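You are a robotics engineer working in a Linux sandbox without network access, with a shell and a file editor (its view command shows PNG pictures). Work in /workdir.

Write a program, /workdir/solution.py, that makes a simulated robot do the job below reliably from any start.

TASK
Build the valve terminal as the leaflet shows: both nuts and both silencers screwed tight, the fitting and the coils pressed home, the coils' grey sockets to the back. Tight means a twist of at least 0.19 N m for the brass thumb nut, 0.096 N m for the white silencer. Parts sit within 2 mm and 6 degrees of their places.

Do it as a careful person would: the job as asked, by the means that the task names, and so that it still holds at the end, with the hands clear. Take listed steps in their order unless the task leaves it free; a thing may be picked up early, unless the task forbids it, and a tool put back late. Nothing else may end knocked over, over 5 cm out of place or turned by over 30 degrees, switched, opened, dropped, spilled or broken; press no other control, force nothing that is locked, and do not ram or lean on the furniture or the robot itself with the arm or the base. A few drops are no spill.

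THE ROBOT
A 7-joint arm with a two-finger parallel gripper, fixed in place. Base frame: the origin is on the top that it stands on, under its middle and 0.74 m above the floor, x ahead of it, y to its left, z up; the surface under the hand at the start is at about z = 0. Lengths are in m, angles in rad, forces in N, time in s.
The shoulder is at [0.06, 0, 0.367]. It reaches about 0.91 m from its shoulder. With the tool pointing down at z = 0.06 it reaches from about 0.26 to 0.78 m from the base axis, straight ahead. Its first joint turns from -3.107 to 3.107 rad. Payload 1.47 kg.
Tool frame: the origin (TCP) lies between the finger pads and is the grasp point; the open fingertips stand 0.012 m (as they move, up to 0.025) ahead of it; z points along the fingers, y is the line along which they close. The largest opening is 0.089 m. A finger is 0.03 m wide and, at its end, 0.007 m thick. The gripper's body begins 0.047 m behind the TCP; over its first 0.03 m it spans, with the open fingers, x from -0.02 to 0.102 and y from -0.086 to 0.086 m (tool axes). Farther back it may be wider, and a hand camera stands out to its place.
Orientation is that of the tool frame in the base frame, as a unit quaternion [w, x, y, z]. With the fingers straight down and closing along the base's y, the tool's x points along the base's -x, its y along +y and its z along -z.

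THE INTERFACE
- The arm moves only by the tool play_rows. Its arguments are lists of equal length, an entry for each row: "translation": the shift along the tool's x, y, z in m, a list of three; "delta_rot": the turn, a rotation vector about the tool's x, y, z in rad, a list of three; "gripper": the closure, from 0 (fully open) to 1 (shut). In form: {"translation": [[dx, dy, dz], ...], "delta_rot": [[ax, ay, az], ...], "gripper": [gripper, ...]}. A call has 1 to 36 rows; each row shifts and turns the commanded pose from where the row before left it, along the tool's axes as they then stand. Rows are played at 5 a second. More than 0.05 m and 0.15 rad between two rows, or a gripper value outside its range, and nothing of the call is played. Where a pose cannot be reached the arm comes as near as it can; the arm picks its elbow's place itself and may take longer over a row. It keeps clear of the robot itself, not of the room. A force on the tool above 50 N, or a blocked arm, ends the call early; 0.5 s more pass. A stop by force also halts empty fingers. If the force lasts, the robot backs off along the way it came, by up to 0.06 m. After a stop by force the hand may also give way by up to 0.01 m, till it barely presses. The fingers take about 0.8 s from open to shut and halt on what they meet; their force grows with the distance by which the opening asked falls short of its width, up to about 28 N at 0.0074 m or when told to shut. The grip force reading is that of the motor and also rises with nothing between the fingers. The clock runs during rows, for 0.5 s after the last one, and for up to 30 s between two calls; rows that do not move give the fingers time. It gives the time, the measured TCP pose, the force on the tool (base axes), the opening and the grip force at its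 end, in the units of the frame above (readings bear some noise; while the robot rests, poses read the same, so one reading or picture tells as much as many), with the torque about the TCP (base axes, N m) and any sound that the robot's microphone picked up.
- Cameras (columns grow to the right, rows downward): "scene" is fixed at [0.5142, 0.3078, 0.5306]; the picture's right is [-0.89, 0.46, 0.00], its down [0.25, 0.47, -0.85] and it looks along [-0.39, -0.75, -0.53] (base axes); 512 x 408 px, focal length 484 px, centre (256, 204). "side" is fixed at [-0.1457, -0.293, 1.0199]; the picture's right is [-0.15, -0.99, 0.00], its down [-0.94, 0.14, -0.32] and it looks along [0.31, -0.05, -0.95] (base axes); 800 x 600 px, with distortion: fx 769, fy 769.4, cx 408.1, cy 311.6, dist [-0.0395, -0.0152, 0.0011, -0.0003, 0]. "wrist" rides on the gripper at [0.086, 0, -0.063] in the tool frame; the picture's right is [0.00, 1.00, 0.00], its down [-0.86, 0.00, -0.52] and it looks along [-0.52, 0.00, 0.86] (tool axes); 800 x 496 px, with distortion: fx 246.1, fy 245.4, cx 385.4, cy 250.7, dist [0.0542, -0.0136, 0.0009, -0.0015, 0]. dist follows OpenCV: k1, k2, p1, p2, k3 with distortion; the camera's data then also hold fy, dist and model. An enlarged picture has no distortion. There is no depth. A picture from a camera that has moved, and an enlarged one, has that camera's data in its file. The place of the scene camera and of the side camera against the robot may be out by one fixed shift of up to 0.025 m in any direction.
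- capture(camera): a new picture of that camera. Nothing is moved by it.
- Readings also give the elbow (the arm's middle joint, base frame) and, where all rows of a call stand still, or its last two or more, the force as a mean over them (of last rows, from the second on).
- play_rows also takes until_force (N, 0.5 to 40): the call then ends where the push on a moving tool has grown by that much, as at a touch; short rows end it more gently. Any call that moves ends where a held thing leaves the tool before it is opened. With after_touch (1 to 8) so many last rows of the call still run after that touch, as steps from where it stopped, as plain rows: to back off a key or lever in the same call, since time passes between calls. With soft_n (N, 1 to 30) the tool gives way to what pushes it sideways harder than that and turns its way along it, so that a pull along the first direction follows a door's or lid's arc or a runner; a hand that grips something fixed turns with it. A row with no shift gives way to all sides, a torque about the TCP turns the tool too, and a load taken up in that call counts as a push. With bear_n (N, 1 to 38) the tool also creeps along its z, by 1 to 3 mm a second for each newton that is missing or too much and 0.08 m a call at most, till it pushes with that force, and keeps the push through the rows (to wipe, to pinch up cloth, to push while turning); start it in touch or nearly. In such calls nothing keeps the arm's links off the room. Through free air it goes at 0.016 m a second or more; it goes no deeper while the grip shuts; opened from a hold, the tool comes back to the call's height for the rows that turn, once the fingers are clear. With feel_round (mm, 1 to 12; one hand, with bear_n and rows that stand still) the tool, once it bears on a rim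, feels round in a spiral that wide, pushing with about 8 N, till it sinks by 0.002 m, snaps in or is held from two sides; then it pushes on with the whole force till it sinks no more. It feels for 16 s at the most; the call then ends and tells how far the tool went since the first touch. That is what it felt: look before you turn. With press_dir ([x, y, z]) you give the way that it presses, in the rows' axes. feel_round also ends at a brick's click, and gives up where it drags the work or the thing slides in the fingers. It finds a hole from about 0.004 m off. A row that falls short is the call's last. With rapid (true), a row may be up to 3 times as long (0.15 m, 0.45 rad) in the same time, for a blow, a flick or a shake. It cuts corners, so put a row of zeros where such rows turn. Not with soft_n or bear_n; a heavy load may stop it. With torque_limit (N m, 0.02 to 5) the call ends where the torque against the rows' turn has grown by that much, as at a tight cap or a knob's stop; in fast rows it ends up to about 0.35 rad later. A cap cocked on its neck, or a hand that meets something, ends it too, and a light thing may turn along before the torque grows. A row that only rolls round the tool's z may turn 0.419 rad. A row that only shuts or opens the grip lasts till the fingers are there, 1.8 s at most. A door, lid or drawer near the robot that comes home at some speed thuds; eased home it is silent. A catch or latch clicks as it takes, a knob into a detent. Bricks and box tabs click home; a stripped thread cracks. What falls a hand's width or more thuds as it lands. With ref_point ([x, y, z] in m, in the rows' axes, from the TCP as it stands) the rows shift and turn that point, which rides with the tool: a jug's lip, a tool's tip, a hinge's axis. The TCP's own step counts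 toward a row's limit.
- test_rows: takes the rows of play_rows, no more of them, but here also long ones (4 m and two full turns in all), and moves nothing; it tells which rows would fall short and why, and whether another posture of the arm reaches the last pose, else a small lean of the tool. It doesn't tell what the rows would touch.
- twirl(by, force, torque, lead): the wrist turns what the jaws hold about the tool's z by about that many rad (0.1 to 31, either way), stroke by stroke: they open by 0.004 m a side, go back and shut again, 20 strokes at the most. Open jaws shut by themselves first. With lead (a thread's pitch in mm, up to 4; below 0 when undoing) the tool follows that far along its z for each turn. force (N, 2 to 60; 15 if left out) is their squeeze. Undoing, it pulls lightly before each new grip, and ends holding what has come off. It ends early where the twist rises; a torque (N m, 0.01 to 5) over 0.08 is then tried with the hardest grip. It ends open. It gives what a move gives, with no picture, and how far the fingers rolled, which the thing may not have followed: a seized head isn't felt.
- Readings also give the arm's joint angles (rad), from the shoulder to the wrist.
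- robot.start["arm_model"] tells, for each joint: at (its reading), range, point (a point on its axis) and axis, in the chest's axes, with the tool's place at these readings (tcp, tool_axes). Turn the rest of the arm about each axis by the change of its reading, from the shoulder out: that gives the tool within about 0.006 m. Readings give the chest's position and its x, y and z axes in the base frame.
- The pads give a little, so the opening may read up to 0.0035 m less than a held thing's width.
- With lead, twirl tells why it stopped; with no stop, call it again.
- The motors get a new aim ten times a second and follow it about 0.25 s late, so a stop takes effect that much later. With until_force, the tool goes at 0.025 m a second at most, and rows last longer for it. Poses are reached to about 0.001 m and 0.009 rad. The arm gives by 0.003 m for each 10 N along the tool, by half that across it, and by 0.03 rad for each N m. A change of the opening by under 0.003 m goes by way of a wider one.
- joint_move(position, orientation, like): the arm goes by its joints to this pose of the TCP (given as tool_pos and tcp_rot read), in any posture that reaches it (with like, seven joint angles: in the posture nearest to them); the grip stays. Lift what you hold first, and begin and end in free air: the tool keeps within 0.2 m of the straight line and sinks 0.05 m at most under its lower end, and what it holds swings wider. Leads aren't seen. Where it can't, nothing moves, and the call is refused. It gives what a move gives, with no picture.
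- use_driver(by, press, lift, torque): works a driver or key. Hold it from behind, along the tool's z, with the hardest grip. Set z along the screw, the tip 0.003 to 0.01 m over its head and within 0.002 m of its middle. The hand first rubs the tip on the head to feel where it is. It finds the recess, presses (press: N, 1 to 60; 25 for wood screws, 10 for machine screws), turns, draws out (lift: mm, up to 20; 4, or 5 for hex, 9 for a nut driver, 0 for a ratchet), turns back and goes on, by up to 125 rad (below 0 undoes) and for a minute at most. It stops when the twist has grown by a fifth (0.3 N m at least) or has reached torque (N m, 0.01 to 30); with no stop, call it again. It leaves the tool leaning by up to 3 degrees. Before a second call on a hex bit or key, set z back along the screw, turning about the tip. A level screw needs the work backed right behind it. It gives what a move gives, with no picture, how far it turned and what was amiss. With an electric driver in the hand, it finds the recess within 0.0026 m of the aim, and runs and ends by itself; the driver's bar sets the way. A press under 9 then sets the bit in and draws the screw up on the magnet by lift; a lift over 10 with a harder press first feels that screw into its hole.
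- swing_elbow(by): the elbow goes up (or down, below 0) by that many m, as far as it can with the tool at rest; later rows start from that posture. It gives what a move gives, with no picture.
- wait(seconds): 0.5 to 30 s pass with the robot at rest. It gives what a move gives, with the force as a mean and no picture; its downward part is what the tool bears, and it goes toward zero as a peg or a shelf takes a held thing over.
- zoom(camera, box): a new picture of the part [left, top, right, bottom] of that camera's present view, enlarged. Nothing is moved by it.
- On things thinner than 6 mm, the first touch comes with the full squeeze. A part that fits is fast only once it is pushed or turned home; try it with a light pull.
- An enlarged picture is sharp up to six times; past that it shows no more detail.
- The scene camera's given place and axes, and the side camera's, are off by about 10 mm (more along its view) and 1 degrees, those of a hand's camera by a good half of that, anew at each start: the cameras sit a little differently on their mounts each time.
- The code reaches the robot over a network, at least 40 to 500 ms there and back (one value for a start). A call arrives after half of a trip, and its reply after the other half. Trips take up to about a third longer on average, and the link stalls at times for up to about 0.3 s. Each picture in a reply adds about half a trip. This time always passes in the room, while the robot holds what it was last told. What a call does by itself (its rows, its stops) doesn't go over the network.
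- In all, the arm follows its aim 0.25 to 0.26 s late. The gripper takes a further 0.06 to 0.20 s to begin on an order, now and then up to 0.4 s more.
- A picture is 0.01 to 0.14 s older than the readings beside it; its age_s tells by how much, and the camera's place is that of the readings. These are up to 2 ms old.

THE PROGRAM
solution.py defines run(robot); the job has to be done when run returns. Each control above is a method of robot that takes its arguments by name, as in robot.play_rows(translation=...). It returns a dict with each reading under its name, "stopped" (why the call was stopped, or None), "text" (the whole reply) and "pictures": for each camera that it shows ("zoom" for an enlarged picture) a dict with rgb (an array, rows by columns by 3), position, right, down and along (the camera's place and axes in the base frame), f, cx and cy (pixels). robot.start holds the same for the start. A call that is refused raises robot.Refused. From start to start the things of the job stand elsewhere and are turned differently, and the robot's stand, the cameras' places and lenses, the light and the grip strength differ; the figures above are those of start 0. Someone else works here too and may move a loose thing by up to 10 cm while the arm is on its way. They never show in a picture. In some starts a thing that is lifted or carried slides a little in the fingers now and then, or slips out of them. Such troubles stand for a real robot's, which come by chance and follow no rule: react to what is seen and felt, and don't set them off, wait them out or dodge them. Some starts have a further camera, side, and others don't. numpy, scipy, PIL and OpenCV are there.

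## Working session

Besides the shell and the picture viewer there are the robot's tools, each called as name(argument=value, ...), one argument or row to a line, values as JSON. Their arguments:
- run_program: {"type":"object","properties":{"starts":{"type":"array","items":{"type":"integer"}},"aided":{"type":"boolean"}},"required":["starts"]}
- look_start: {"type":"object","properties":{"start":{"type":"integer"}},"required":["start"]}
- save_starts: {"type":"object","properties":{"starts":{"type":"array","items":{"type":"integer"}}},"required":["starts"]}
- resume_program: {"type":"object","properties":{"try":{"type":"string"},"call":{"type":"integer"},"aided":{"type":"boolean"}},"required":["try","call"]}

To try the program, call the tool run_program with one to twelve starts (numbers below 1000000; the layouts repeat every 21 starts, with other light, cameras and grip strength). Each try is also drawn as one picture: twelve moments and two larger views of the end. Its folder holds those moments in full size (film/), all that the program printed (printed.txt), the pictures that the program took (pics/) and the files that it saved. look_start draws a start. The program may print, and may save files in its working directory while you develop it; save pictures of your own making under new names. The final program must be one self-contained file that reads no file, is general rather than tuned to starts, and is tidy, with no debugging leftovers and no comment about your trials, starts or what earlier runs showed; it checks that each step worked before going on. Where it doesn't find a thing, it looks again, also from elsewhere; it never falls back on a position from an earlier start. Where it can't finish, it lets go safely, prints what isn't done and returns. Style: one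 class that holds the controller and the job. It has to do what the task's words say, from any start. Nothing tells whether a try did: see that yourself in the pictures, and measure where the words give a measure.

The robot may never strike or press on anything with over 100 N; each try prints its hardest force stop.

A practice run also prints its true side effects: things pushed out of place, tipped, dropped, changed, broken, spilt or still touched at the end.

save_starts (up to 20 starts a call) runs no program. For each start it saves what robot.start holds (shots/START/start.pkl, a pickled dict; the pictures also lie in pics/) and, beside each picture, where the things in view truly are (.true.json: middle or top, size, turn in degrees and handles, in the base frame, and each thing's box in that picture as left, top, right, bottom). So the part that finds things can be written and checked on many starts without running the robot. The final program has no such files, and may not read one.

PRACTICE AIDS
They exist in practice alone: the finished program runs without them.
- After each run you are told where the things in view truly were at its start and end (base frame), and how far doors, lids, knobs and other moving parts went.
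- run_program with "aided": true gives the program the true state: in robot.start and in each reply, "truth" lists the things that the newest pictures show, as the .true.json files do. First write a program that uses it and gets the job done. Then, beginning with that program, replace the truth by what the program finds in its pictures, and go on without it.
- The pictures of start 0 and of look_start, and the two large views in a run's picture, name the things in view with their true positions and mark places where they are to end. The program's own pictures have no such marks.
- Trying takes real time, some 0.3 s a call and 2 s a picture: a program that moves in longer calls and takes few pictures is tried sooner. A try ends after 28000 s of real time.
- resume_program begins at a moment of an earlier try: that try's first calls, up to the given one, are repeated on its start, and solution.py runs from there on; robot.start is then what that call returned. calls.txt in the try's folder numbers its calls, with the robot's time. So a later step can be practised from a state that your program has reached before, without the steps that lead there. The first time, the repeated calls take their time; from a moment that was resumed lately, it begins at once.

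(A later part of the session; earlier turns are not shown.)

View /workdir/tmp/a.png

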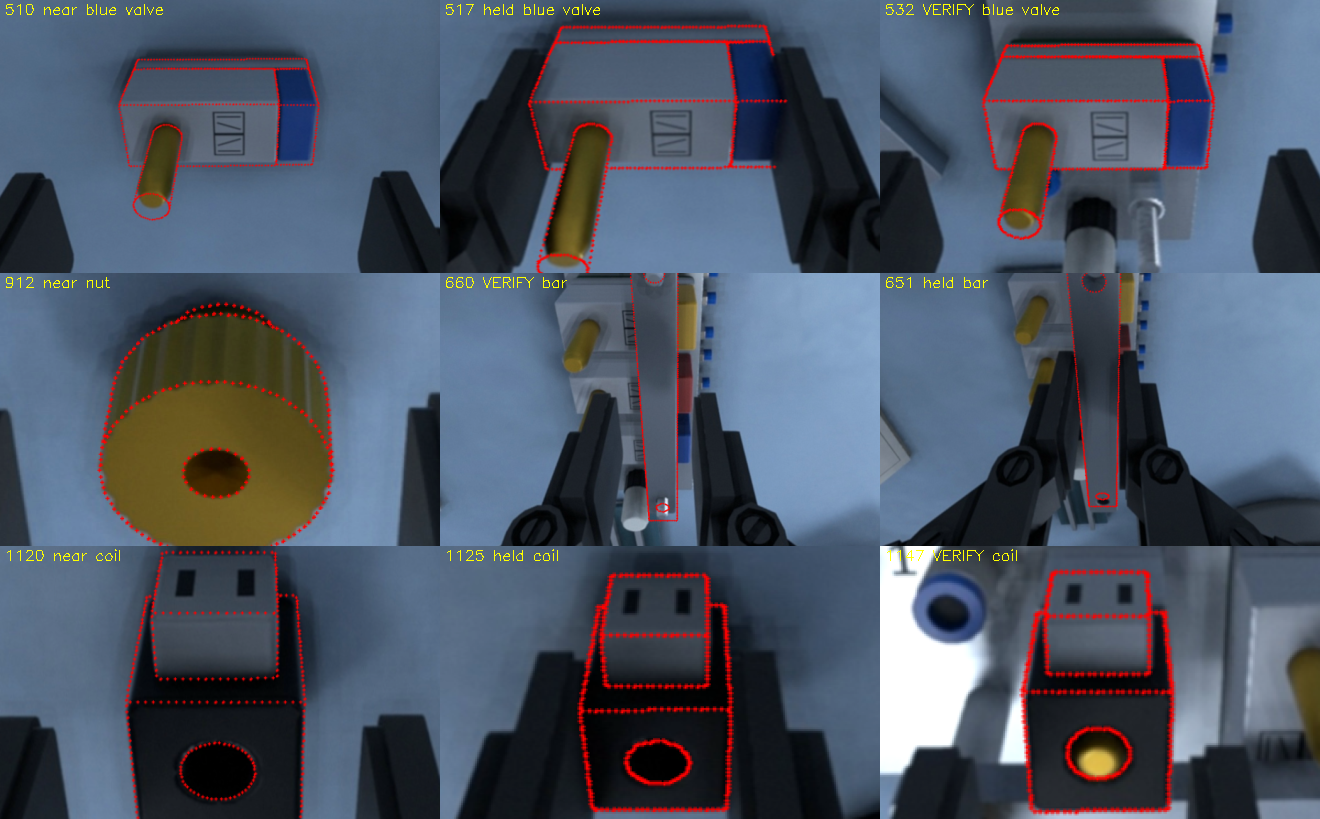

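```bash
cd /workdir; ls; ls dev dev/src; wc -l dev/src/*.py
```

```text
__pycache__
dev
mk.sh
pics
runs
shots
solution.py
start0
tmp
dev:
base0.py
cal0.py
cal7.npy
core.py
dbg.py
e1.py
e2.py
e3.py
e4.py
e5.py
e6.py
e7.py
e8.py
e9.py
ed.py
fit0.py
fit1.py
fit2.py
hand0.py
lay.py
src
t_all.py
t_survey.py
u.py
v.py

dev/src:
10_geo.py
20_see.py
30_find.py
35_grip.py
40_job.py
50_world.py
60_work.py
  290 dev/src/10_geo.py
  153 dev/src/20_see.py
  166 dev/src/30_find.py
   50 dev/src/35_grip.py
  343 dev/src/40_job.py
  176 dev/src/50_world.py
  294 dev/src/60_work.py
 1472 total
```

```bash
cd /workdir; cat dev/src/10_geo.py dev/src/20_see.py
```

```text
"""Builds the valve terminal with the wrist camera and the force sensor.

Lengths are in mm and poses are 4 x 4 matrices in the base frame. A part's own frame stands on its
foot; the manifold's stands on the table under its middle hole, with x toward port 5 and y to the back.
"""
from functools import lru_cache
from itertools import product
from types import SimpleNamespace as Record

import cv2
import numpy as np
from numpy.linalg import inv, norm
from scipy.optimize import least_squares
from scipy.spatial import cKDTree
from scipy.spatial.transform import Rotation


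# Geometry

SHOULDER = np.array([60., 0])


def frame(position=(0, 0, 0), turn=(0, 0, 0)):
    pose = np.eye(4)
    pose[:3, :3] = cv2.Rodrigues(np.array(turn, float))[0]
    pose[:3, 3] = position
    return pose


def level(x, y, z=0, yaw=0):
    return frame((x, y, z), (0, 0, yaw))


def hand_frame(position, yaw, pitch=0):
    """Fingers down with the camera toward yaw; pitch swings the fingers toward the camera's side."""
    return level(*position, yaw) @ np.diag([1., -1, -1, 1]) @ frame(turn=(0, pitch, 0))


def raised(pose, by):
    return level(0, 0, by) @ pose


def nudged(pose, step, pivot):
    """The pose shifted by step[:3] and turned by step[3:] about the pivot."""
    return frame(pivot + step[:3], step[3:]) @ frame(-pivot) @ pose


def moved(pose, points):
    return np.asarray(points, float) @ pose[:3, :3].T + pose[:3, 3]


def turn_of(pose):
    return Rotation.from_matrix(pose[:3, :3]).as_rotvec()


def yaw_of(pose):
    return np.arctan2(pose[1, 0], pose[0, 0])


def azimuth_of(point):
    return np.arctan2(point[1] - SHOULDER[1], point[0] - SHOULDER[0])


def from_shoulder(radius, azimuth):
    return SHOULDER + radius * np.array([np.cos(azimuth), np.sin(azimuth)])


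def wrap(angle):
    return (angle + np.pi) % (2 * np.pi) - np.pi


def unit(vectors):
    return vectors / np.maximum(norm(vectors, axis=-1, keepdims=True), 1e-9)


def lattice(*axes):
    return np.stack(np.meshgrid(*axes, indexing='ij'), -1).reshape(-1, len(axes))


# Shapes: every thing is a list of coloured convex prisms

def prism(outline, bottom, top, colour, taper=1.0):
    outline = np.array(outline, float)
    count, middle = len(outline), outline.mean(0)
    this = np.arange(count)
    following = np.roll(this, -1)
    corners = np.r_[np.c_[outline, np.full(count, bottom)],
                    np.c_[middle + (outline - middle) * taper, np.full(count, top)]]
    sides = unit(np.cross(corners[following] - corners[this], corners[this + count] - corners[this]))
    edges = np.r_[np.c_[this, following, this, np.full(count, count)],
                  np.c_[this + count, following + count, this, np.full(count, count + 1)],
                  np.c_[following, following + count, this, following]]
    return Record(corners=corners, middle=corners.mean(0), edges=edges, colour=colour,
                  normals=np.r_[sides, [[0, 0, -1], [0, 0, 1]]],
                  levels=np.r_[(sides * corners[:count]).sum(1), -bottom, top])


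def rod(radius, bottom, top, colour, at=(0, 0), taper=1.0):
    angles = np.arange(24) * np.pi / 12
    return prism(radius * np.c_[np.cos(angles), np.sin(angles)] + at, bottom, top, colour, taper)


def block(xs, ys, zs, colour):
    (left, right), (front, back) = sorted(xs), sorted(ys)
    return prism([(right, front), (right, back), (left, back), (left, front)], *zs, colour)


def hole(radius, z, at=(0, 0)):
    return rod(radius, z - .02, z + .02, 'hole', at)


def body(solids, pose):
    return Record(solids=solids, pose=pose)


def corners_of(solids):
    return np.concatenate([solid.corners for solid in solids])


def middle_of(solids):
    corners = corners_of(solids)
    return (corners.min(0) + corners.max(0)) / 2


DECK = 30
STATIONS = (-38, 0, 38)
SUPPLY_PORT, EXHAUST_PORTS, STUDS = (-68, 21), ((-104, 6), (104, 6)), ((-66, -13), (66, -13))
AIR_HOLES = list(product(STATIONS, (-10, 0, 10)))
MANIFOLD = (
    [block((-120, 120), (-34, 34), (0, DECK), 'grey')]
    + [hole(2.35, DECK, at) for at in AIR_HOLES]
    + [hole(4.85, DECK, at) for at in EXHAUST_PORTS] + [hole(5.2, DECK, SUPPLY_PORT)]
    + [rod(2, DECK, 39, 'grey', at) for at in product(STATIONS, (-22, 22))]
    + [rod(radius, low, high, 'grey', at) for at in STUDS for radius, low, high in ((5.5, DECK, 63), (3, 63, 83))])
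MANIFOLD_TRIM = (
    [block((side * 120, side * 140), (-34, 34), (0, 4), 'grey') for side in (-1, 1)]
    + [rod(4.5, 4, 9, 'grey', at) for at in product((-131, 131), (-20, 20))]
    + [block((x + side - 5, x + side + 5), (-48, -34), (7, 17), 'blue') for x in STATIONS for side in (-8, 8)])


def pinch(axis, width, point, bite):
    """A way to hold a part: the closing axis, the width, the point between the pads and how far the tips pass it."""
    return Record(axis=axis, width=width, point=np.array(point, float), bite=bite)


def kind(count, solids, mark, period, pinches=(), tumbles=(), entry=0, seated=0, push=8, torque=0, snaps=False):
    """A sort of part.

    mark is a telling patch (colour, size, place, leeway), period the turn after which the part looks the same (0 for
    round ones) and tumbles the other ways it can lie. Its foot meets its seat at the height entry, goes in under
    the force push and ends at the height seated, either dropped on, snapped in or screwed down with the torque.
    """
    return Record(count=count, solids=solids, mark=mark, period=np.radians(period), pinches=pinches, tumbles=tumbles,
                  entry=entry, seated=seated, push=push, torque=torque, snaps=snaps)


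UPRIGHT, ON_HEAD = (0, 0, 0), (0, 180, 0)
ON_SIDE, ON_OTHER_SIDE, ON_FRONT, ON_BACK = (0, 90, 0), (0, -90, 0), (90, 0, 0), (-90, 0, 0)


def valve(cap):
    solids = [block((-11.5, 11.5), (-29, 29), (0, 7), 'grey'), block((-11.5, 11.5), (-17.5, 29), (7, 29), 'grey'),
              block((-11.3, 11.3), (-29, -17.5), (7, 29), cap), rod(4.45, 29, 58, 'brass', (0, 16))]
    return kind(1, solids, (cap, 11, (0, -23, 22), 9), 360, [pinch(1, 58, (0, 0, 18), 6), pinch(0, 23, (0, 0, 21), 6)],
                (ON_SIDE, ON_OTHER_SIDE, ON_FRONT, ON_BACK), entry=39, seated=33)


KINDS = {
    'holder': kind(1, [block((-75, 75), (-22, 22), (0, 14), 'teal')], ('teal', 34, (0, 0, 14), 60), 180),
    'rest': kind(1, [block((-78, 78), (-32, 32), (0, 6), 'tray')]
                 + [block((-76, 76), (y - 3, y + 3), (6, 16), 'steel') for y in (-12, 12)],
                 ('tray', 46, (0, 0, 10), 55), 180),
    'plate': kind(3, [block((-11.5, 11.5), (-29, 29), (0, 3), 'green')]
                  + [hole(2.5 if abs(y) > 10 else 2.8, 3, (0, y)) for y in (-22, -10, 0, 10, 22)],
                  ('green', 22, (0, 0, 3), 20), 180,
                  [pinch(axis, width, (0, 0, 1.5), bite) for axis, width in ((1, 58), (0, 23)) for bite in (2.5, .8)],
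                  entry=39, seated=DECK),
    'blue valve': valve('blue'),
    'red valve': valve('red'),
    'yellow valve': valve('brass'),
    'nut': kind(2, [rod(7.4, 0, 9.2, 'brass'), rod(12.35, 9.2, 21, 'brass'), hole(3.5, 21), hole(3.5, 0)],
                ('brass', 18, (0, 0, 16), 8), 0, [pinch(1, 24.7, (0, 0, 15), 5)], (ON_SIDE, ON_HEAD),
                entry=83, seated=75, push=5, torque=.225),
    'fitting': kind(1, [rod(4.85, 0, 8.8, 'steel'), rod(7.5, 8.8, 24, 'steel'), rod(7.2, 24.5, 28.4, 'blue'),
                        hole(4, 28.4)], ('blue', 9, (0, 0, 27), 7), 0, [pinch(1, 15, (0, 0, 18), 5)], (ON_SIDE,),
                    entry=DECK, seated=21, push=11, snaps=True),
    'coil': kind(3, [block((-11.3, 11.3), (-11.7, 11.7), (0, 26), 'black'), hole(5, 26), hole(5, 0),
                     block((-7.9, 7.9), (11.7, 21.9), (5, 21), 'grey')], ('black', 20, (0, 0, 16), 10), 360,
                 [pinch(0, 22.6, (0, 0, 19), 5), pinch(1, 33.6, (0, 5.1, 17), 4)],
                 (ON_SIDE, ON_OTHER_SIDE, ON_FRONT, ON_HEAD), entry=91, seated=63, snaps=True),
    'silencer': kind(2, [rod(4.75, 0, 7, 'black'), rod(9.85, 7, 20.7, 'black'), rod(9, 20.7, 40, 'white'),
                         rod(9, 40, 43, 'white', taper=.83)],
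                     ('white', 15, (0, 0, 36), 10), 0, [pinch(1, 19.7, (0, 0, 16), 4)], (ON_SIDE,),
                     entry=DECK, seated=23.3, push=5, torque=.14),
    'bar': kind(1, [block((-78, 78), (-8, 8), (0, 12), 'grey'), hole(3.6, 12, (-66, 0)), hole(3.6, 12, (66, 0))],
                ('grey', 14, (0, 0, 12), 70), 180, [pinch(1, 16, (x, 0, 7), 4) for x in (0, -19, 19, -45, 45)],
                entry=83, seated=63),
}
FURNITURE = ('holder', 'rest')
PARTS = [name for name in KINDS if name not in FURNITURE]
LEAFLET = ([('fitting', SUPPLY_PORT)] + [('silencer', at) for at in EXHAUST_PORTS] + [('plate', (x, 0)) for x in STATIONS]
           + [(f'{colour} valve', (x, 0)) for colour, x in zip(('blue', 'red', 'yellow'), STATIONS)]
           + [('bar', (0, -13))] + [('nut', at) for at in STUDS] + [('coil', (x, 16)) for x in STATIONS])

STAND = [block((-140, 140), (-127, 228), (70, 100), 'black'), rod(100, 0, 70, 'black'),
         rod(66, 100, 450, 'white', (60, 0)), rod(25, 100, 900, 'black', (-100, 190))]
PALM = [block((-28, 28), (-51, 51), (-100, -46), 'black'), block((-37, 37), (-53, 51), (-175, -100), 'black'),
        block((-57, -28), (-17, 17), (-120, -79), 'black'), block((35, 80), (-12, 12), (-130, -92), 'black'),
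        block((73, 102), (-15, 15), (-99, -63), 'black')]


def tip_ahead(gap):
    """How far the fingertips stand ahead of the TCP at this opening."""
    return float(np.interp(gap, (0, 12.6, 22, 40, 62, 88.6), (24.4, 25.2, 25.3, 24.1, 20.7, 12.3)))


@lru_cache(maxsize=None)
def finger_solids(gap):
    """Pad, rib, knuckle and the two links of both fingers, in the tool frame."""
    pieces = ((16.3, 0, 7.5, -42, 0), (9, 7, 13.5, -50, -12), (15, 0, 19, -62, -39),
              (8, 19, 34, -75, -47), (8, 34, 51, -100, -57))
    tip = tip_ahead(gap)
    return [block((-half, half), (side * (gap / 2 + inner), side * min(gap / 2 + outer, 88)),
                  (tip + rear, tip + front), 'black')
            for side in (-1, 1) for half, inner, outer, rear, front in pieces]


def skin(solids, spacing):
    """Points all over the boxes around these solids."""
    points = []
    for solid in solids:
        low, high = solid.corners.min(0), solid.corners.max(0)
        grid = lattice(*(np.linspace(a, b, int(np.ceil((b - a) / spacing)) + 1) for a, b in zip(low, high)))
        points.append(grid[((grid == low) | (grid == high)).any(1)])
    return np.concatenate(points)


PALM_POINTS = skin(PALM, 10)


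@lru_cache(maxsize=None)
def finger_points(gap):
    return skin(finger_solids(gap), 4)


def covered(points, eye, bodies):
    """Which points the bodies hide from the eye."""
    hidden = np.zeros(len(points), bool)
    sight = unit(points.mean(0) - eye)
    spread = norm(np.cross(points - eye, sight), axis=1).max()
    for thing in bodies:
        into = inv(thing.pose)
        near, far, line = moved(into, points), moved(into, eye), into[:3, :3] @ sight
        for solid in thing.solids:
            aside = solid.middle - far - line * (line @ (solid.middle - far))
            if solid.colour == 'hole' or norm(aside) > spread + norm(solid.corners[0] - solid.middle):
                continue
            start = near @ solid.normals.T - solid.levels + .15
            slope = (far - near) @ solid.normals.T + 1e-9
            crossing = -start / slope
            hidden |= np.where(slope < 0, crossing, 0).max(1) < np.where(slope > 0, crossing, 1).min(1)
    return hidden


def contour(thing, eye, spacing):
    """Points and tangents along the outlines and the top rims that a body shows to the eye."""
    local = moved(inv(thing.pose), eye)
    starts, spans = [], []
    for solid in thing.solids:
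        facing, edges = solid.normals @ local > solid.levels, solid.edges
        shown = (facing[edges[:, 2]] != facing[edges[:, 3]]) | (facing[-1] & (edges[:, 3] == len(facing) - 1))
        if solid.colour == 'hole':
            shown = edges[:, 3] == len(facing) - 1
        starts.append(solid.corners[edges[shown, 0]])
        spans.append(solid.corners[edges[shown, 1]] - starts[-1])
    starts, spans = np.concatenate(starts), np.concatenate(spans)
    counts = np.ceil(norm(spans, axis=1) / spacing).astype(int)
    edge = np.repeat(np.arange(len(counts)), counts)
    share = np.concatenate([(np.arange(count) + .5) / count for count in counts])
    return moved(thing.pose, starts[edge] + spans[edge] * share[:, None]), unit(spans[edge]) @ thing.pose[:3, :3].T


def overlap(one, other):
    """Whether either body's middle lies in or close by the other."""
    for inner, outer in ((one, other), (other, one)):
        corners = corners_of(outer.solids)
        point = moved(inv(outer.pose) @ inner.pose, middle_of(inner.solids))
        if (point > corners.min(0) - 5).all() and (point < corners.max(0) + 5).all():
            return True
    return False


# Pictures

def project(view, points, camera=None):
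    camera = view.pose if camera is None else camera
    local = (points - camera[:3, 3]) @ camera[:3, :3]
    return view.centre + view.focal * local[..., :2] / np.maximum(local[..., 2:], 1)


def inside(view, pixels, border=2):
    return ((pixels > border) & (pixels < np.array(view.rgb.shape[1::-1]) - 1 - border)).all(-1)


def onto_plane(view, pixels, z):
    slopes = (np.array(pixels, float) - view.centre) / view.focal
    rays = np.c_[slopes, np.ones(len(slopes))] @ view.pose[:3, :3].T
    return view.pose[:3, 3] + rays * (view.pose[2, 3] - z) / np.maximum(-rays[:, 2:], .05)


def sample(image, pixels):
    pixels = np.ascontiguousarray(pixels, np.float32)
    return cv2.remap(image, pixels, None, cv2.INTER_LINEAR, borderMode=cv2.BORDER_REPLICATE)


def peaks(score, least, span):
    rows, columns = np.nonzero((score > least) & (score >= cv2.dilate(score, np.ones((span, span), np.uint8))))
    return np.c_[rows, columns][np.argsort(-score[rows, columns])]


def trace(view, thing, others, reach):
    """Looks across a body's expected outline for the picture's edges, up to reach mm to either side."""
    eye = view.pose[:3, 3]
    points, tangents = contour(thing, eye, 1.3)
    seen = inside(view, project(view, points), 4) & ~covered(points, eye, [thing, view.fingers, *others])
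    points, tangents = points[seen], tangents[seen]
    if len(points) < 12:
        return None
    pixels = project(view, points)
    normals = unit(project(view, points + .1 * tangents) - pixels)[:, ::-1] * (1, -1)
    scale = view.focal / ((points - eye) @ view.pose[:3, 2]).mean()
    half = int(2 * reach * scale) + 3
    offsets = np.arange(-half, half + 1) / 2
    profiles = sample(view.smooth, pixels[:, None] + normals[:, None] * offsets[:, None])
    slopes = norm(np.gradient(profiles, axis=1), axis=2) * 2
    crest = (slopes[:, 1:-1] >= slopes[:, :-2]) & (slopes[:, 1:-1] >= slopes[:, 2:])
    merit = crest * np.sqrt(slopes[:, 1:-1]) * np.exp(-.5 * (offsets[1:-1] / offsets[-1]) ** 2)
    best, row = merit.argmax(1) + 1, np.arange(len(points))
    before, top, after = (slopes[row, best + k] for k in (-1, 0, 1))
    shift = offsets[best] + np.clip((after - before) / np.maximum(2 * top - before - after, 1e-6), -1, 1) / 4
    weights = np.clip((top - .015) / .025, 0, 1) * (merit.max(1) > 0)
    return Record(view=view, points=points, normals=normals, scale=scale, weights=weights,
                  found=pixels + normals * shift[:, None])


def misses(edges, points, camera=None):
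    return ((project(edges.view, points, camera) - edges.found) * edges.normals).sum(1) / edges.scale


def fit(thing, views, others, freedom, axes=np.eye(3), reaches=(2.5, 1.8, 1.2, .8, .6, .6)):
    """Fits a body to the edges in the views; freedom bounds its shifts and turns along the given axes.

    Gives the pose and the share of the expected outline that the least convincing picture bears out.
    """
    pivot = moved(thing.pose, middle_of(thing.solids))
    basis = np.kron(np.eye(2), axes) * freedom
    state, pose, support = np.zeros(6), thing.pose, 0
    for reach in reaches:
        traced = [trace(view, body(thing.solids, pose), others, reach) for view in views]
        traced = [edges for edges in traced if edges]
        if not traced:
            return pose, 0

        def errors(trial):
            change = nudged(thing.pose, basis @ trial, pivot) @ inv(pose)
            return np.concatenate([misses(edges, moved(change, edges.points)) for edges in traced])

        weights = np.concatenate([edges.weights for edges in traced])
        error = errors(state)
        slopes = np.array([errors(state + step) - error for step in np.eye(6) * .01]).T / .01
        change = np.zeros(6)
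        for _ in range(6):
            trust = weights / (1 + ((error + slopes @ change) / (reach / 3)) ** 2)
            change = -np.linalg.solve(slopes.T * trust @ slopes + np.eye(6), slopes.T * trust @ error + state)
        state += change
        pose = nudged(thing.pose, basis @ state, pivot)
        tolerance = max(.35, .8 / min(edges.scale for edges in traced))
        borne = weights * (np.abs(error + slopes @ change) < tolerance)
        support = min(map(np.mean, np.split(borne, np.cumsum([len(edges.points) for edges in traced])[:-1])))
    return pose, support


def find_manifold(view):
    """The manifold's pose in this view, guessed from its grid of air holes and proved by its edges, or None."""
    height, width = view.rgb.shape[:2]
    corners = onto_plane(view, [(0, 0), (width, 0), (0, height), (width, height)], DECK)[:, :2]
    low, cell = np.maximum(corners.min(0), view.pose[:2, 3] - 450), .6
    xs, ys = (np.arange(a, b, cell) for a, b in zip(low, np.minimum(corners.max(0), view.pose[:2, 3] + 450)))
    pixels = project(view, lattice(xs, ys, [DECK])).reshape(len(xs), len(ys), 2)
    shade = sample(view.smooth, pixels).mean(2)
    dark = (cv2.GaussianBlur(shade, (0, 0), 5) - cv2.GaussianBlur(shade, (0, 0), 2)) * inside(view, pixels)
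    spots = low @ (1, 1j) + cell * peaks(dark, .05, 7)[:700] @ (1, 1j)
    first, last = np.nonzero(np.abs(np.abs(spots - spots[:, None]) / 76 - 1) < .16)
    if not len(first):
        return None
    middles, steps = (spots[first] + spots[last]) / 2, (spots[last] - spots[first]) / 76
    grid = np.array(AIR_HOLES) @ (1, 1j)
    nearest = cKDTree(np.c_[spots.real, spots.imag])
    places = middles[:, None] + steps[:, None] * grid
    distances, matches = nearest.query(np.stack([places.real, places.imag], -1))
    scores = np.maximum(0, 1 - (distances / 2) ** 2).sum(1)
    best, most = None, .45
    for index in np.argsort(-scores)[:6]:
        if scores[index] < 6:
            break
        used = distances[index] < 2
        step, middle = np.polyfit(grid[used], spots[matches[index, used]], 1)
        seen = view.pose[:3, 3] + ((middle.real, middle.imag, DECK) - view.pose[:3, 3]) / abs(step)
        guess = body(MANIFOLD, level(*seen - (0, 0, DECK), np.angle(step)))
        pose, support = fit(guess, [view], [], (5, 5, 5, .02, .02, .03), reaches=(3.5, 2.5, 1.8, 1.2, .8, .6))
        if support > most:
            best, most = pose, support
    return best


def given_mount(views):
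    """Where the pictures' own data place the camera on the tool, leaving out a common offset of the readings."""
    turns = np.array([view.read[:3, :3] for view in views])
    shifts = np.array([(view.given - view.read)[:3, 3] for view in views])
    terms = np.concatenate([np.c_[turn, np.eye(3)[:, :2]] for turn in turns])
    return frame(np.linalg.lstsq(terms, shifts.ravel(), rcond=None)[0][:3],
                 np.mean([turn_of(inv(view.read) @ view.given) for view in views], 0))


def adjust_mount(sightings, manifold):
    """The camera mount's error, the manifold's pose that agrees best with all sightings, and their scatter."""
    traced = [(one.edges, moved(inv(one.pose), one.edges.points)) for one in sightings]
    spread = np.array([8, 8, 8, .015, .015, .015, 50, 50, .2, .005, .005])

    def unpack(state):
        values = state * spread
        return frame(values[:3], values[3:6]), manifold @ level(*values[6:8], 0, values[8]), values[9:]

    def errors(state):
        mount, pose, lean = unpack(state)
        return np.concatenate([state * .7] + [
            edges.weights * misses(edges, moved(pose, points), nudged(
                edges.view.given @ mount, np.r_[0, 0, 0, lean, 0], edges.view.hand[:3, 3]))
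            for edges, points in traced])

    state = least_squares(errors, np.zeros(11)).x
    state = least_squares(errors, state, loss='soft_l1', f_scale=.15).x
    return (*unpack(state)[:2], np.median(np.abs(errors(state))))
```

```bash
cd /workdir; cat dev/src/30_find.py dev/src/35_grip.py
```

```text
# Finding things by their colours

NEUTRAL = ('grey', 'steel', 'white', 'black', 'hole')
COLOURS = NEUTRAL + ('brass', 'red', 'blue', 'green', 'teal', 'tray')
CHART_SIZE, CHART_ORIGIN = (1300, 1150), (650, 650)


def ramp(values, zero, one):
    return np.clip((values - zero) / (one - zero), 0, 1)


def hues(rgb):
    """Red and blue against green, and the brightness, all as logarithms."""
    red, green, blue = np.moveaxis(np.log(rgb.astype(np.float32) + 5), -1, 0)
    return np.stack([red - green, blue - green, green], -1)


def paint(view, things, shape, corner=(0, 0)):
    """A picture of the bodies as the view would show them, as numbers of COLOURS counted from one."""
    labels = np.zeros(shape, np.uint8)
    for thing in things:
        eye = moved(inv(thing.pose), view.pose[:3, 3])
        for solid in sorted(thing.solids, key=lambda solid: (solid.colour == 'hole', -norm(solid.middle - eye))):
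            if solid.colour != 'hole' or (eye[2] > solid.middle[2]) == (solid.middle[2] > 1):
                pixels = np.clip(project(view, moved(thing.pose, solid.corners)) - corner, -9999, 9999)
                cv2.fillConvexPoly(labels, cv2.convexHull(np.round(pixels * 16).astype(np.int32)),
                                   COLOURS.index(solid.colour) + 1, shift=4)
    return labels


def disc(radius):
    return cv2.getStructuringElement(cv2.MORPH_ELLIPSE, (2 * radius + 1, 2 * radius + 1))


def grown(mask, by):
    return cv2.dilate(mask.astype(np.uint8), disc(by)) > 0


def plan_view(view, chart, grey, table):
    """The view redrawn from straight above on the chart's millimetre grid, split into colours."""
    height, width = view.rgb.shape[:2]
    corners = moved(chart, onto_plane(view, [(0, 0), (width, 0), (0, height), (width, height)], 0))[:, :2]
    eye = moved(chart, view.pose[:3, 3])
    low = np.clip(np.maximum(corners.min(0), eye[:2] - 150 - eye[2] / 2), 0, np.array(CHART_SIZE) - 8).astype(int)
    high = np.clip(np.minimum(corners.max(0), eye[:2] + 150 + eye[2] / 2), low + 8, CHART_SIZE).astype(int)
    lens = np.array([[view.focal, 0, view.centre[0], 0], [0, view.focal, view.centre[1], 0], [0, 0, 1, 0]])
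    homography = (lens @ inv(chart @ view.pose) @ level(*low))[:, [0, 1, 3]]

    def redrawn(image):
        return cv2.warpPerspective(image, homography, (high - low).tolist(),
                                   flags=cv2.INTER_LINEAR | cv2.WARP_INVERSE_MAP)

    blurred = cv2.GaussianBlur(view.rgb.astype(np.float32), (0, 0), max(.7, view.focal / eye[2] / 2.5))
    plan = Record(source=view, focal=eye[2], centre=eye[:2] - low, window=np.s_[low[1]:high[1], low[0]:high[0]],
                  pose=inv(chart) @ frame(eye) @ np.diag([1., 1, -1, 1]), rgb=redrawn(blurred))
    plan.valid = redrawn(np.uint8(~grown(paint(view, [view.fingers], (height, width)), 5)) * 255) == 255
    seen = hues(plan.rgb)
    hue, toward_table = seen[..., :2] - np.float32(grey[:2]), np.float32(table - grey)[:2]
    red, blue = hue[..., 0], hue[..., 1]
    pale = ramp(np.hypot(red, blue), .34, .24)
    like_table = ramp(hue @ toward_table / (toward_table @ toward_table), .4, .8)
    bare = plan.valid & (pale * like_table > .9)
    light = seen[..., 2] - np.float32(np.median(seen[..., 2][bare]) if bare.mean() > .1 else table[2])
    dark = ramp(light, -.8, -1.15)
    plan.tints = {name: (tint * plan.valid).astype(np.float32) for name, tint in dict(
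        table=pale * like_table * ramp(light, -1.25, -.95),
        grey=pale * (1 - like_table) * (1 - dark),
        steel=ramp(np.hypot(red, blue), .5, .36) * (.9 - .55 * like_table * ramp(light, -.3, -.12)),
        white=pale * (1 - like_table) * ramp(light, -.4, -.05),
        black=dark * ramp(np.hypot(red, blue), .4, .28),
        hole=ramp(light, -.6, -1),
        brass=ramp(blue, -.2, -.45) * ramp(red, -.1, .05),
        red=ramp(red, .25, .45) * ramp(blue, -.45, -.25),
        blue=ramp(blue - red, .4, .62) * ramp(blue, .22, .36),
        green=ramp(red, -.28, -.45) * ramp(blue, -.17, -.3),
        tray=ramp(red, -.17, -.26) * ramp(blue, .36, .26)).items()}
    plan.tints['teal'] = np.maximum(plan.tints['tray'] - plan.tints['green'], 0)
    plan.ground = np.maximum(plan.tints['table'], plan.tints['teal'])
    return plan


def explain(plan, known, taken):
    """Counts the known bodies as ground, and keeps the colours of the taken ones from passing for another part's."""
    plan.known = grown(paint(plan, known, plan.valid.shape), 2)
    labels = paint(plan, taken, plan.valid.shape)
    plan.open = {'ground': plan.ground + np.float32(.5) * ~plan.valid}
    plan.open['ground'][plan.known] = .95
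    for code, name in enumerate(COLOURS, 1):
        plan.open[name] = plan.tints[name].copy()
        plan.open[name][grown(labels, 1) if name in NEUTRAL else grown(labels == code, 3)] *= .35


def seeds(plan, colour, size):
    """Pixels where the plan view has a patch of that colour, about that many mm across, with ground around it."""
    angles = np.arange(24) * np.pi / 12
    kept = []
    for pixel in peaks(cv2.GaussianBlur(plan.open[colour], (0, 0), size / 3), .42, size + 1)[:, ::-1]:
        ring = pixel + (10 + size) * np.c_[np.cos(angles), np.sin(angles)]
        if sample(plan.open['ground'], ring[None]).mean() > .5 and all(
                norm(pixel - other) > 1.2 * size for other in kept):
            kept.append(pixel)
    return kept


def obliqueness(plan, points):
    """How slantwise the plan view sees these points; infinite unless it shows them all."""
    pixels = project(plan, points)
    if not inside(plan, pixels).all() or not plan.valid[tuple(pixels[:, ::-1].astype(int).T)].all():
        return np.inf
    return norm(pixels.mean(0) - plan.centre) / plan.focal


def likeness(plan, thing, reach):
    """How well the colours fit a body that may be shifted by up to reach mm, and its best pose."""
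    middle = moved(thing.pose, middle_of(thing.solids))
    pixels = project(plan, moved(thing.pose, corners_of(thing.solids)))
    corner = np.floor(pixels.min(0)).astype(int) - 7
    size = np.ceil(pixels.max(0)).astype(int) + 7 - corner
    labels = paint(plan, [thing], size[::-1], corner)
    masks = {COLOURS[code - 1]: labels == code for code in np.unique(labels) if code}
    shares = {name: mask.sum() ** (.3 if name == 'hole' else .45) for name, mask in masks.items()}
    shares = {name: share / sum(shares.values()) for name, share in shares.items()}
    masks['ground'], shares['ground'] = grown(labels, 6) & ~grown(labels, 2), 1
    crop = np.float32(np.c_[np.eye(2), reach - corner])
    scores = np.prod([(.1 + .9 * cv2.matchTemplate(
        cv2.warpAffine(plan.open[name], crop, (size + 2 * reach).tolist(), flags=cv2.INTER_NEAREST),
        np.float32(mask / mask.sum()), cv2.TM_CCORR)) ** shares[name] for name, mask in masks.items()], axis=0)
    _, score, _, best = cv2.minMaxLoc(scores)
    shift = onto_plane(plan, [project(plan, middle) + best - reach], middle[2])[0] - middle
    return score, frame(shift) @ thing.pose


def lying(solids, turn):
    """The pose of a body turned over like this, resting on the level with its middle above the origin."""
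    pose = frame(turn=np.radians(turn)) @ frame(-middle_of(solids))
    return raised(pose, -moved(pose, corners_of(solids))[:, 2].min())


def match(plan, name, pixel, floor, tumble, reach):
    """The best score and pose of a part that lies like this with its telling patch near the pixel."""
    solids, period = KINDS[name].solids, KINDS[name].period
    rest = raised(lying(solids, tumble), floor)
    mark = moved(rest, KINDS[name].mark[2])
    if rest[2, 2] ** 2 < .5:
        period = 2 * np.pi
    step = min(np.radians(20), 20 / np.ptp(corners_of(solids), axis=0).max())

    def best(yaws, spot, pivot, reach):
        return max((likeness(plan, body(solids, level(*spot[:2], 0, yaw) @ level(*-pivot[:2]) @ rest), reach) + (yaw,)
                    for yaw in yaws), key=lambda result: result[0])

    score, pose, yaw = best(np.arange(0, period + 1e-3, step), onto_plane(plan, [pixel], mark[2])[0], mark, reach)
    if score > .3:
        yaws = yaw + step * np.linspace(-.6, .6, 7) if period else [0]
        score, pose, yaw = best(yaws, moved(pose, middle_of(solids)), np.zeros(3), 6)
    return score, pose


def freedom_of(name, pose, height=.3):
    """How far a fit may shift and turn a part that lies on something."""
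    spin, lean = .1 if KINDS[name].period else 1e-4, .003
    if pose[2, 2] ** 2 < .9:
        spin, lean, height = .15, .15, max(height, 3)
    return 4, 4, height, lean, lean, spin


# Ways to take hold

UP = np.array([0., 0, 1])
PITCHES = np.radians((0, 8, -8, 16, -16, 25, -25, 33, -33, 45, 57))
LEEWAYS = ((0, 7, 3), (1.5, 4.5, 2), (4, 2.5, 1))   # cost, room between pad and part, room around the fingers


def grasps(part):
    """Every pose of the hand that has the part between its pads, with a cost that favours plain ones."""
    kind, up = KINDS[part.name], part.pose[:3, 2]
    for rank, hold in enumerate(kind.pinches):
        across = part.pose[:3, hold.axis] if kind.period else np.cross(up, UP)
        if not kind.period and abs(up[2]) > .97:
            yaws = np.arange(24) * np.pi / 12
        elif abs(across[2]) < .2:
            yaws = np.arctan2(across[1], across[0]) + np.array([-.5, .5]) * np.pi
        else:
            continue
        point = moved(part.pose, hold.point)
        for yaw, pitch, side in product(yaws, PITCHES, (0, 6, -6, 11, -11)):
            hand = hand_frame(point, yaw, pitch) @ frame((-side, 0, hold.bite - tip_ahead(hold.width)))
            cost = rank * .7 + abs(pitch) * 5 + abs(side) * .4 + abs(wrap(yaw - azimuth_of(point))) * .4
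            yield cost, Record(hand=hand, hold=hold, side=side)


def gripped(part, hand, hold):
    """The part's pose in the tool frame once the pads have centred it and squared it up."""
    pose = inv(hand) @ part.pose
    pivot, pads = moved(pose, hold.point), np.array([0., 1, 0])
    across = pose[:3, hold.axis] if KINDS[part.name].period else unit(pads - pose[:3, 2] * pose[1, 2])
    return nudged(pose, np.r_[0, -pivot[1], 0, np.cross(across * np.sign(across[1]), pads)], pivot)


def head_down(part):
    return part.pose[2, 2] < -.7


def stood_up(solids, grip, sideways):
    """The hand's pose that rests a held part on the level above the origin: upright, or else on its side."""
    pitch = np.arctan2(grip[0, 2], -grip[2, 2])
    hand = hand_frame((0, 0, 0), 0, pitch - sideways * np.sign(pitch) * np.pi / 2)
    corners = moved(hand @ grip, corners_of(solids))
    return frame((*-corners.mean(0)[:2], -corners[:, 2].min())) @ hand


def sag(hand, gap):
    """How far the hand reaches below the table's top."""
    return -moved(hand, np.r_[finger_points(gap), PALM_POINTS + (0, 0, 3)])[:, 2].min()
```

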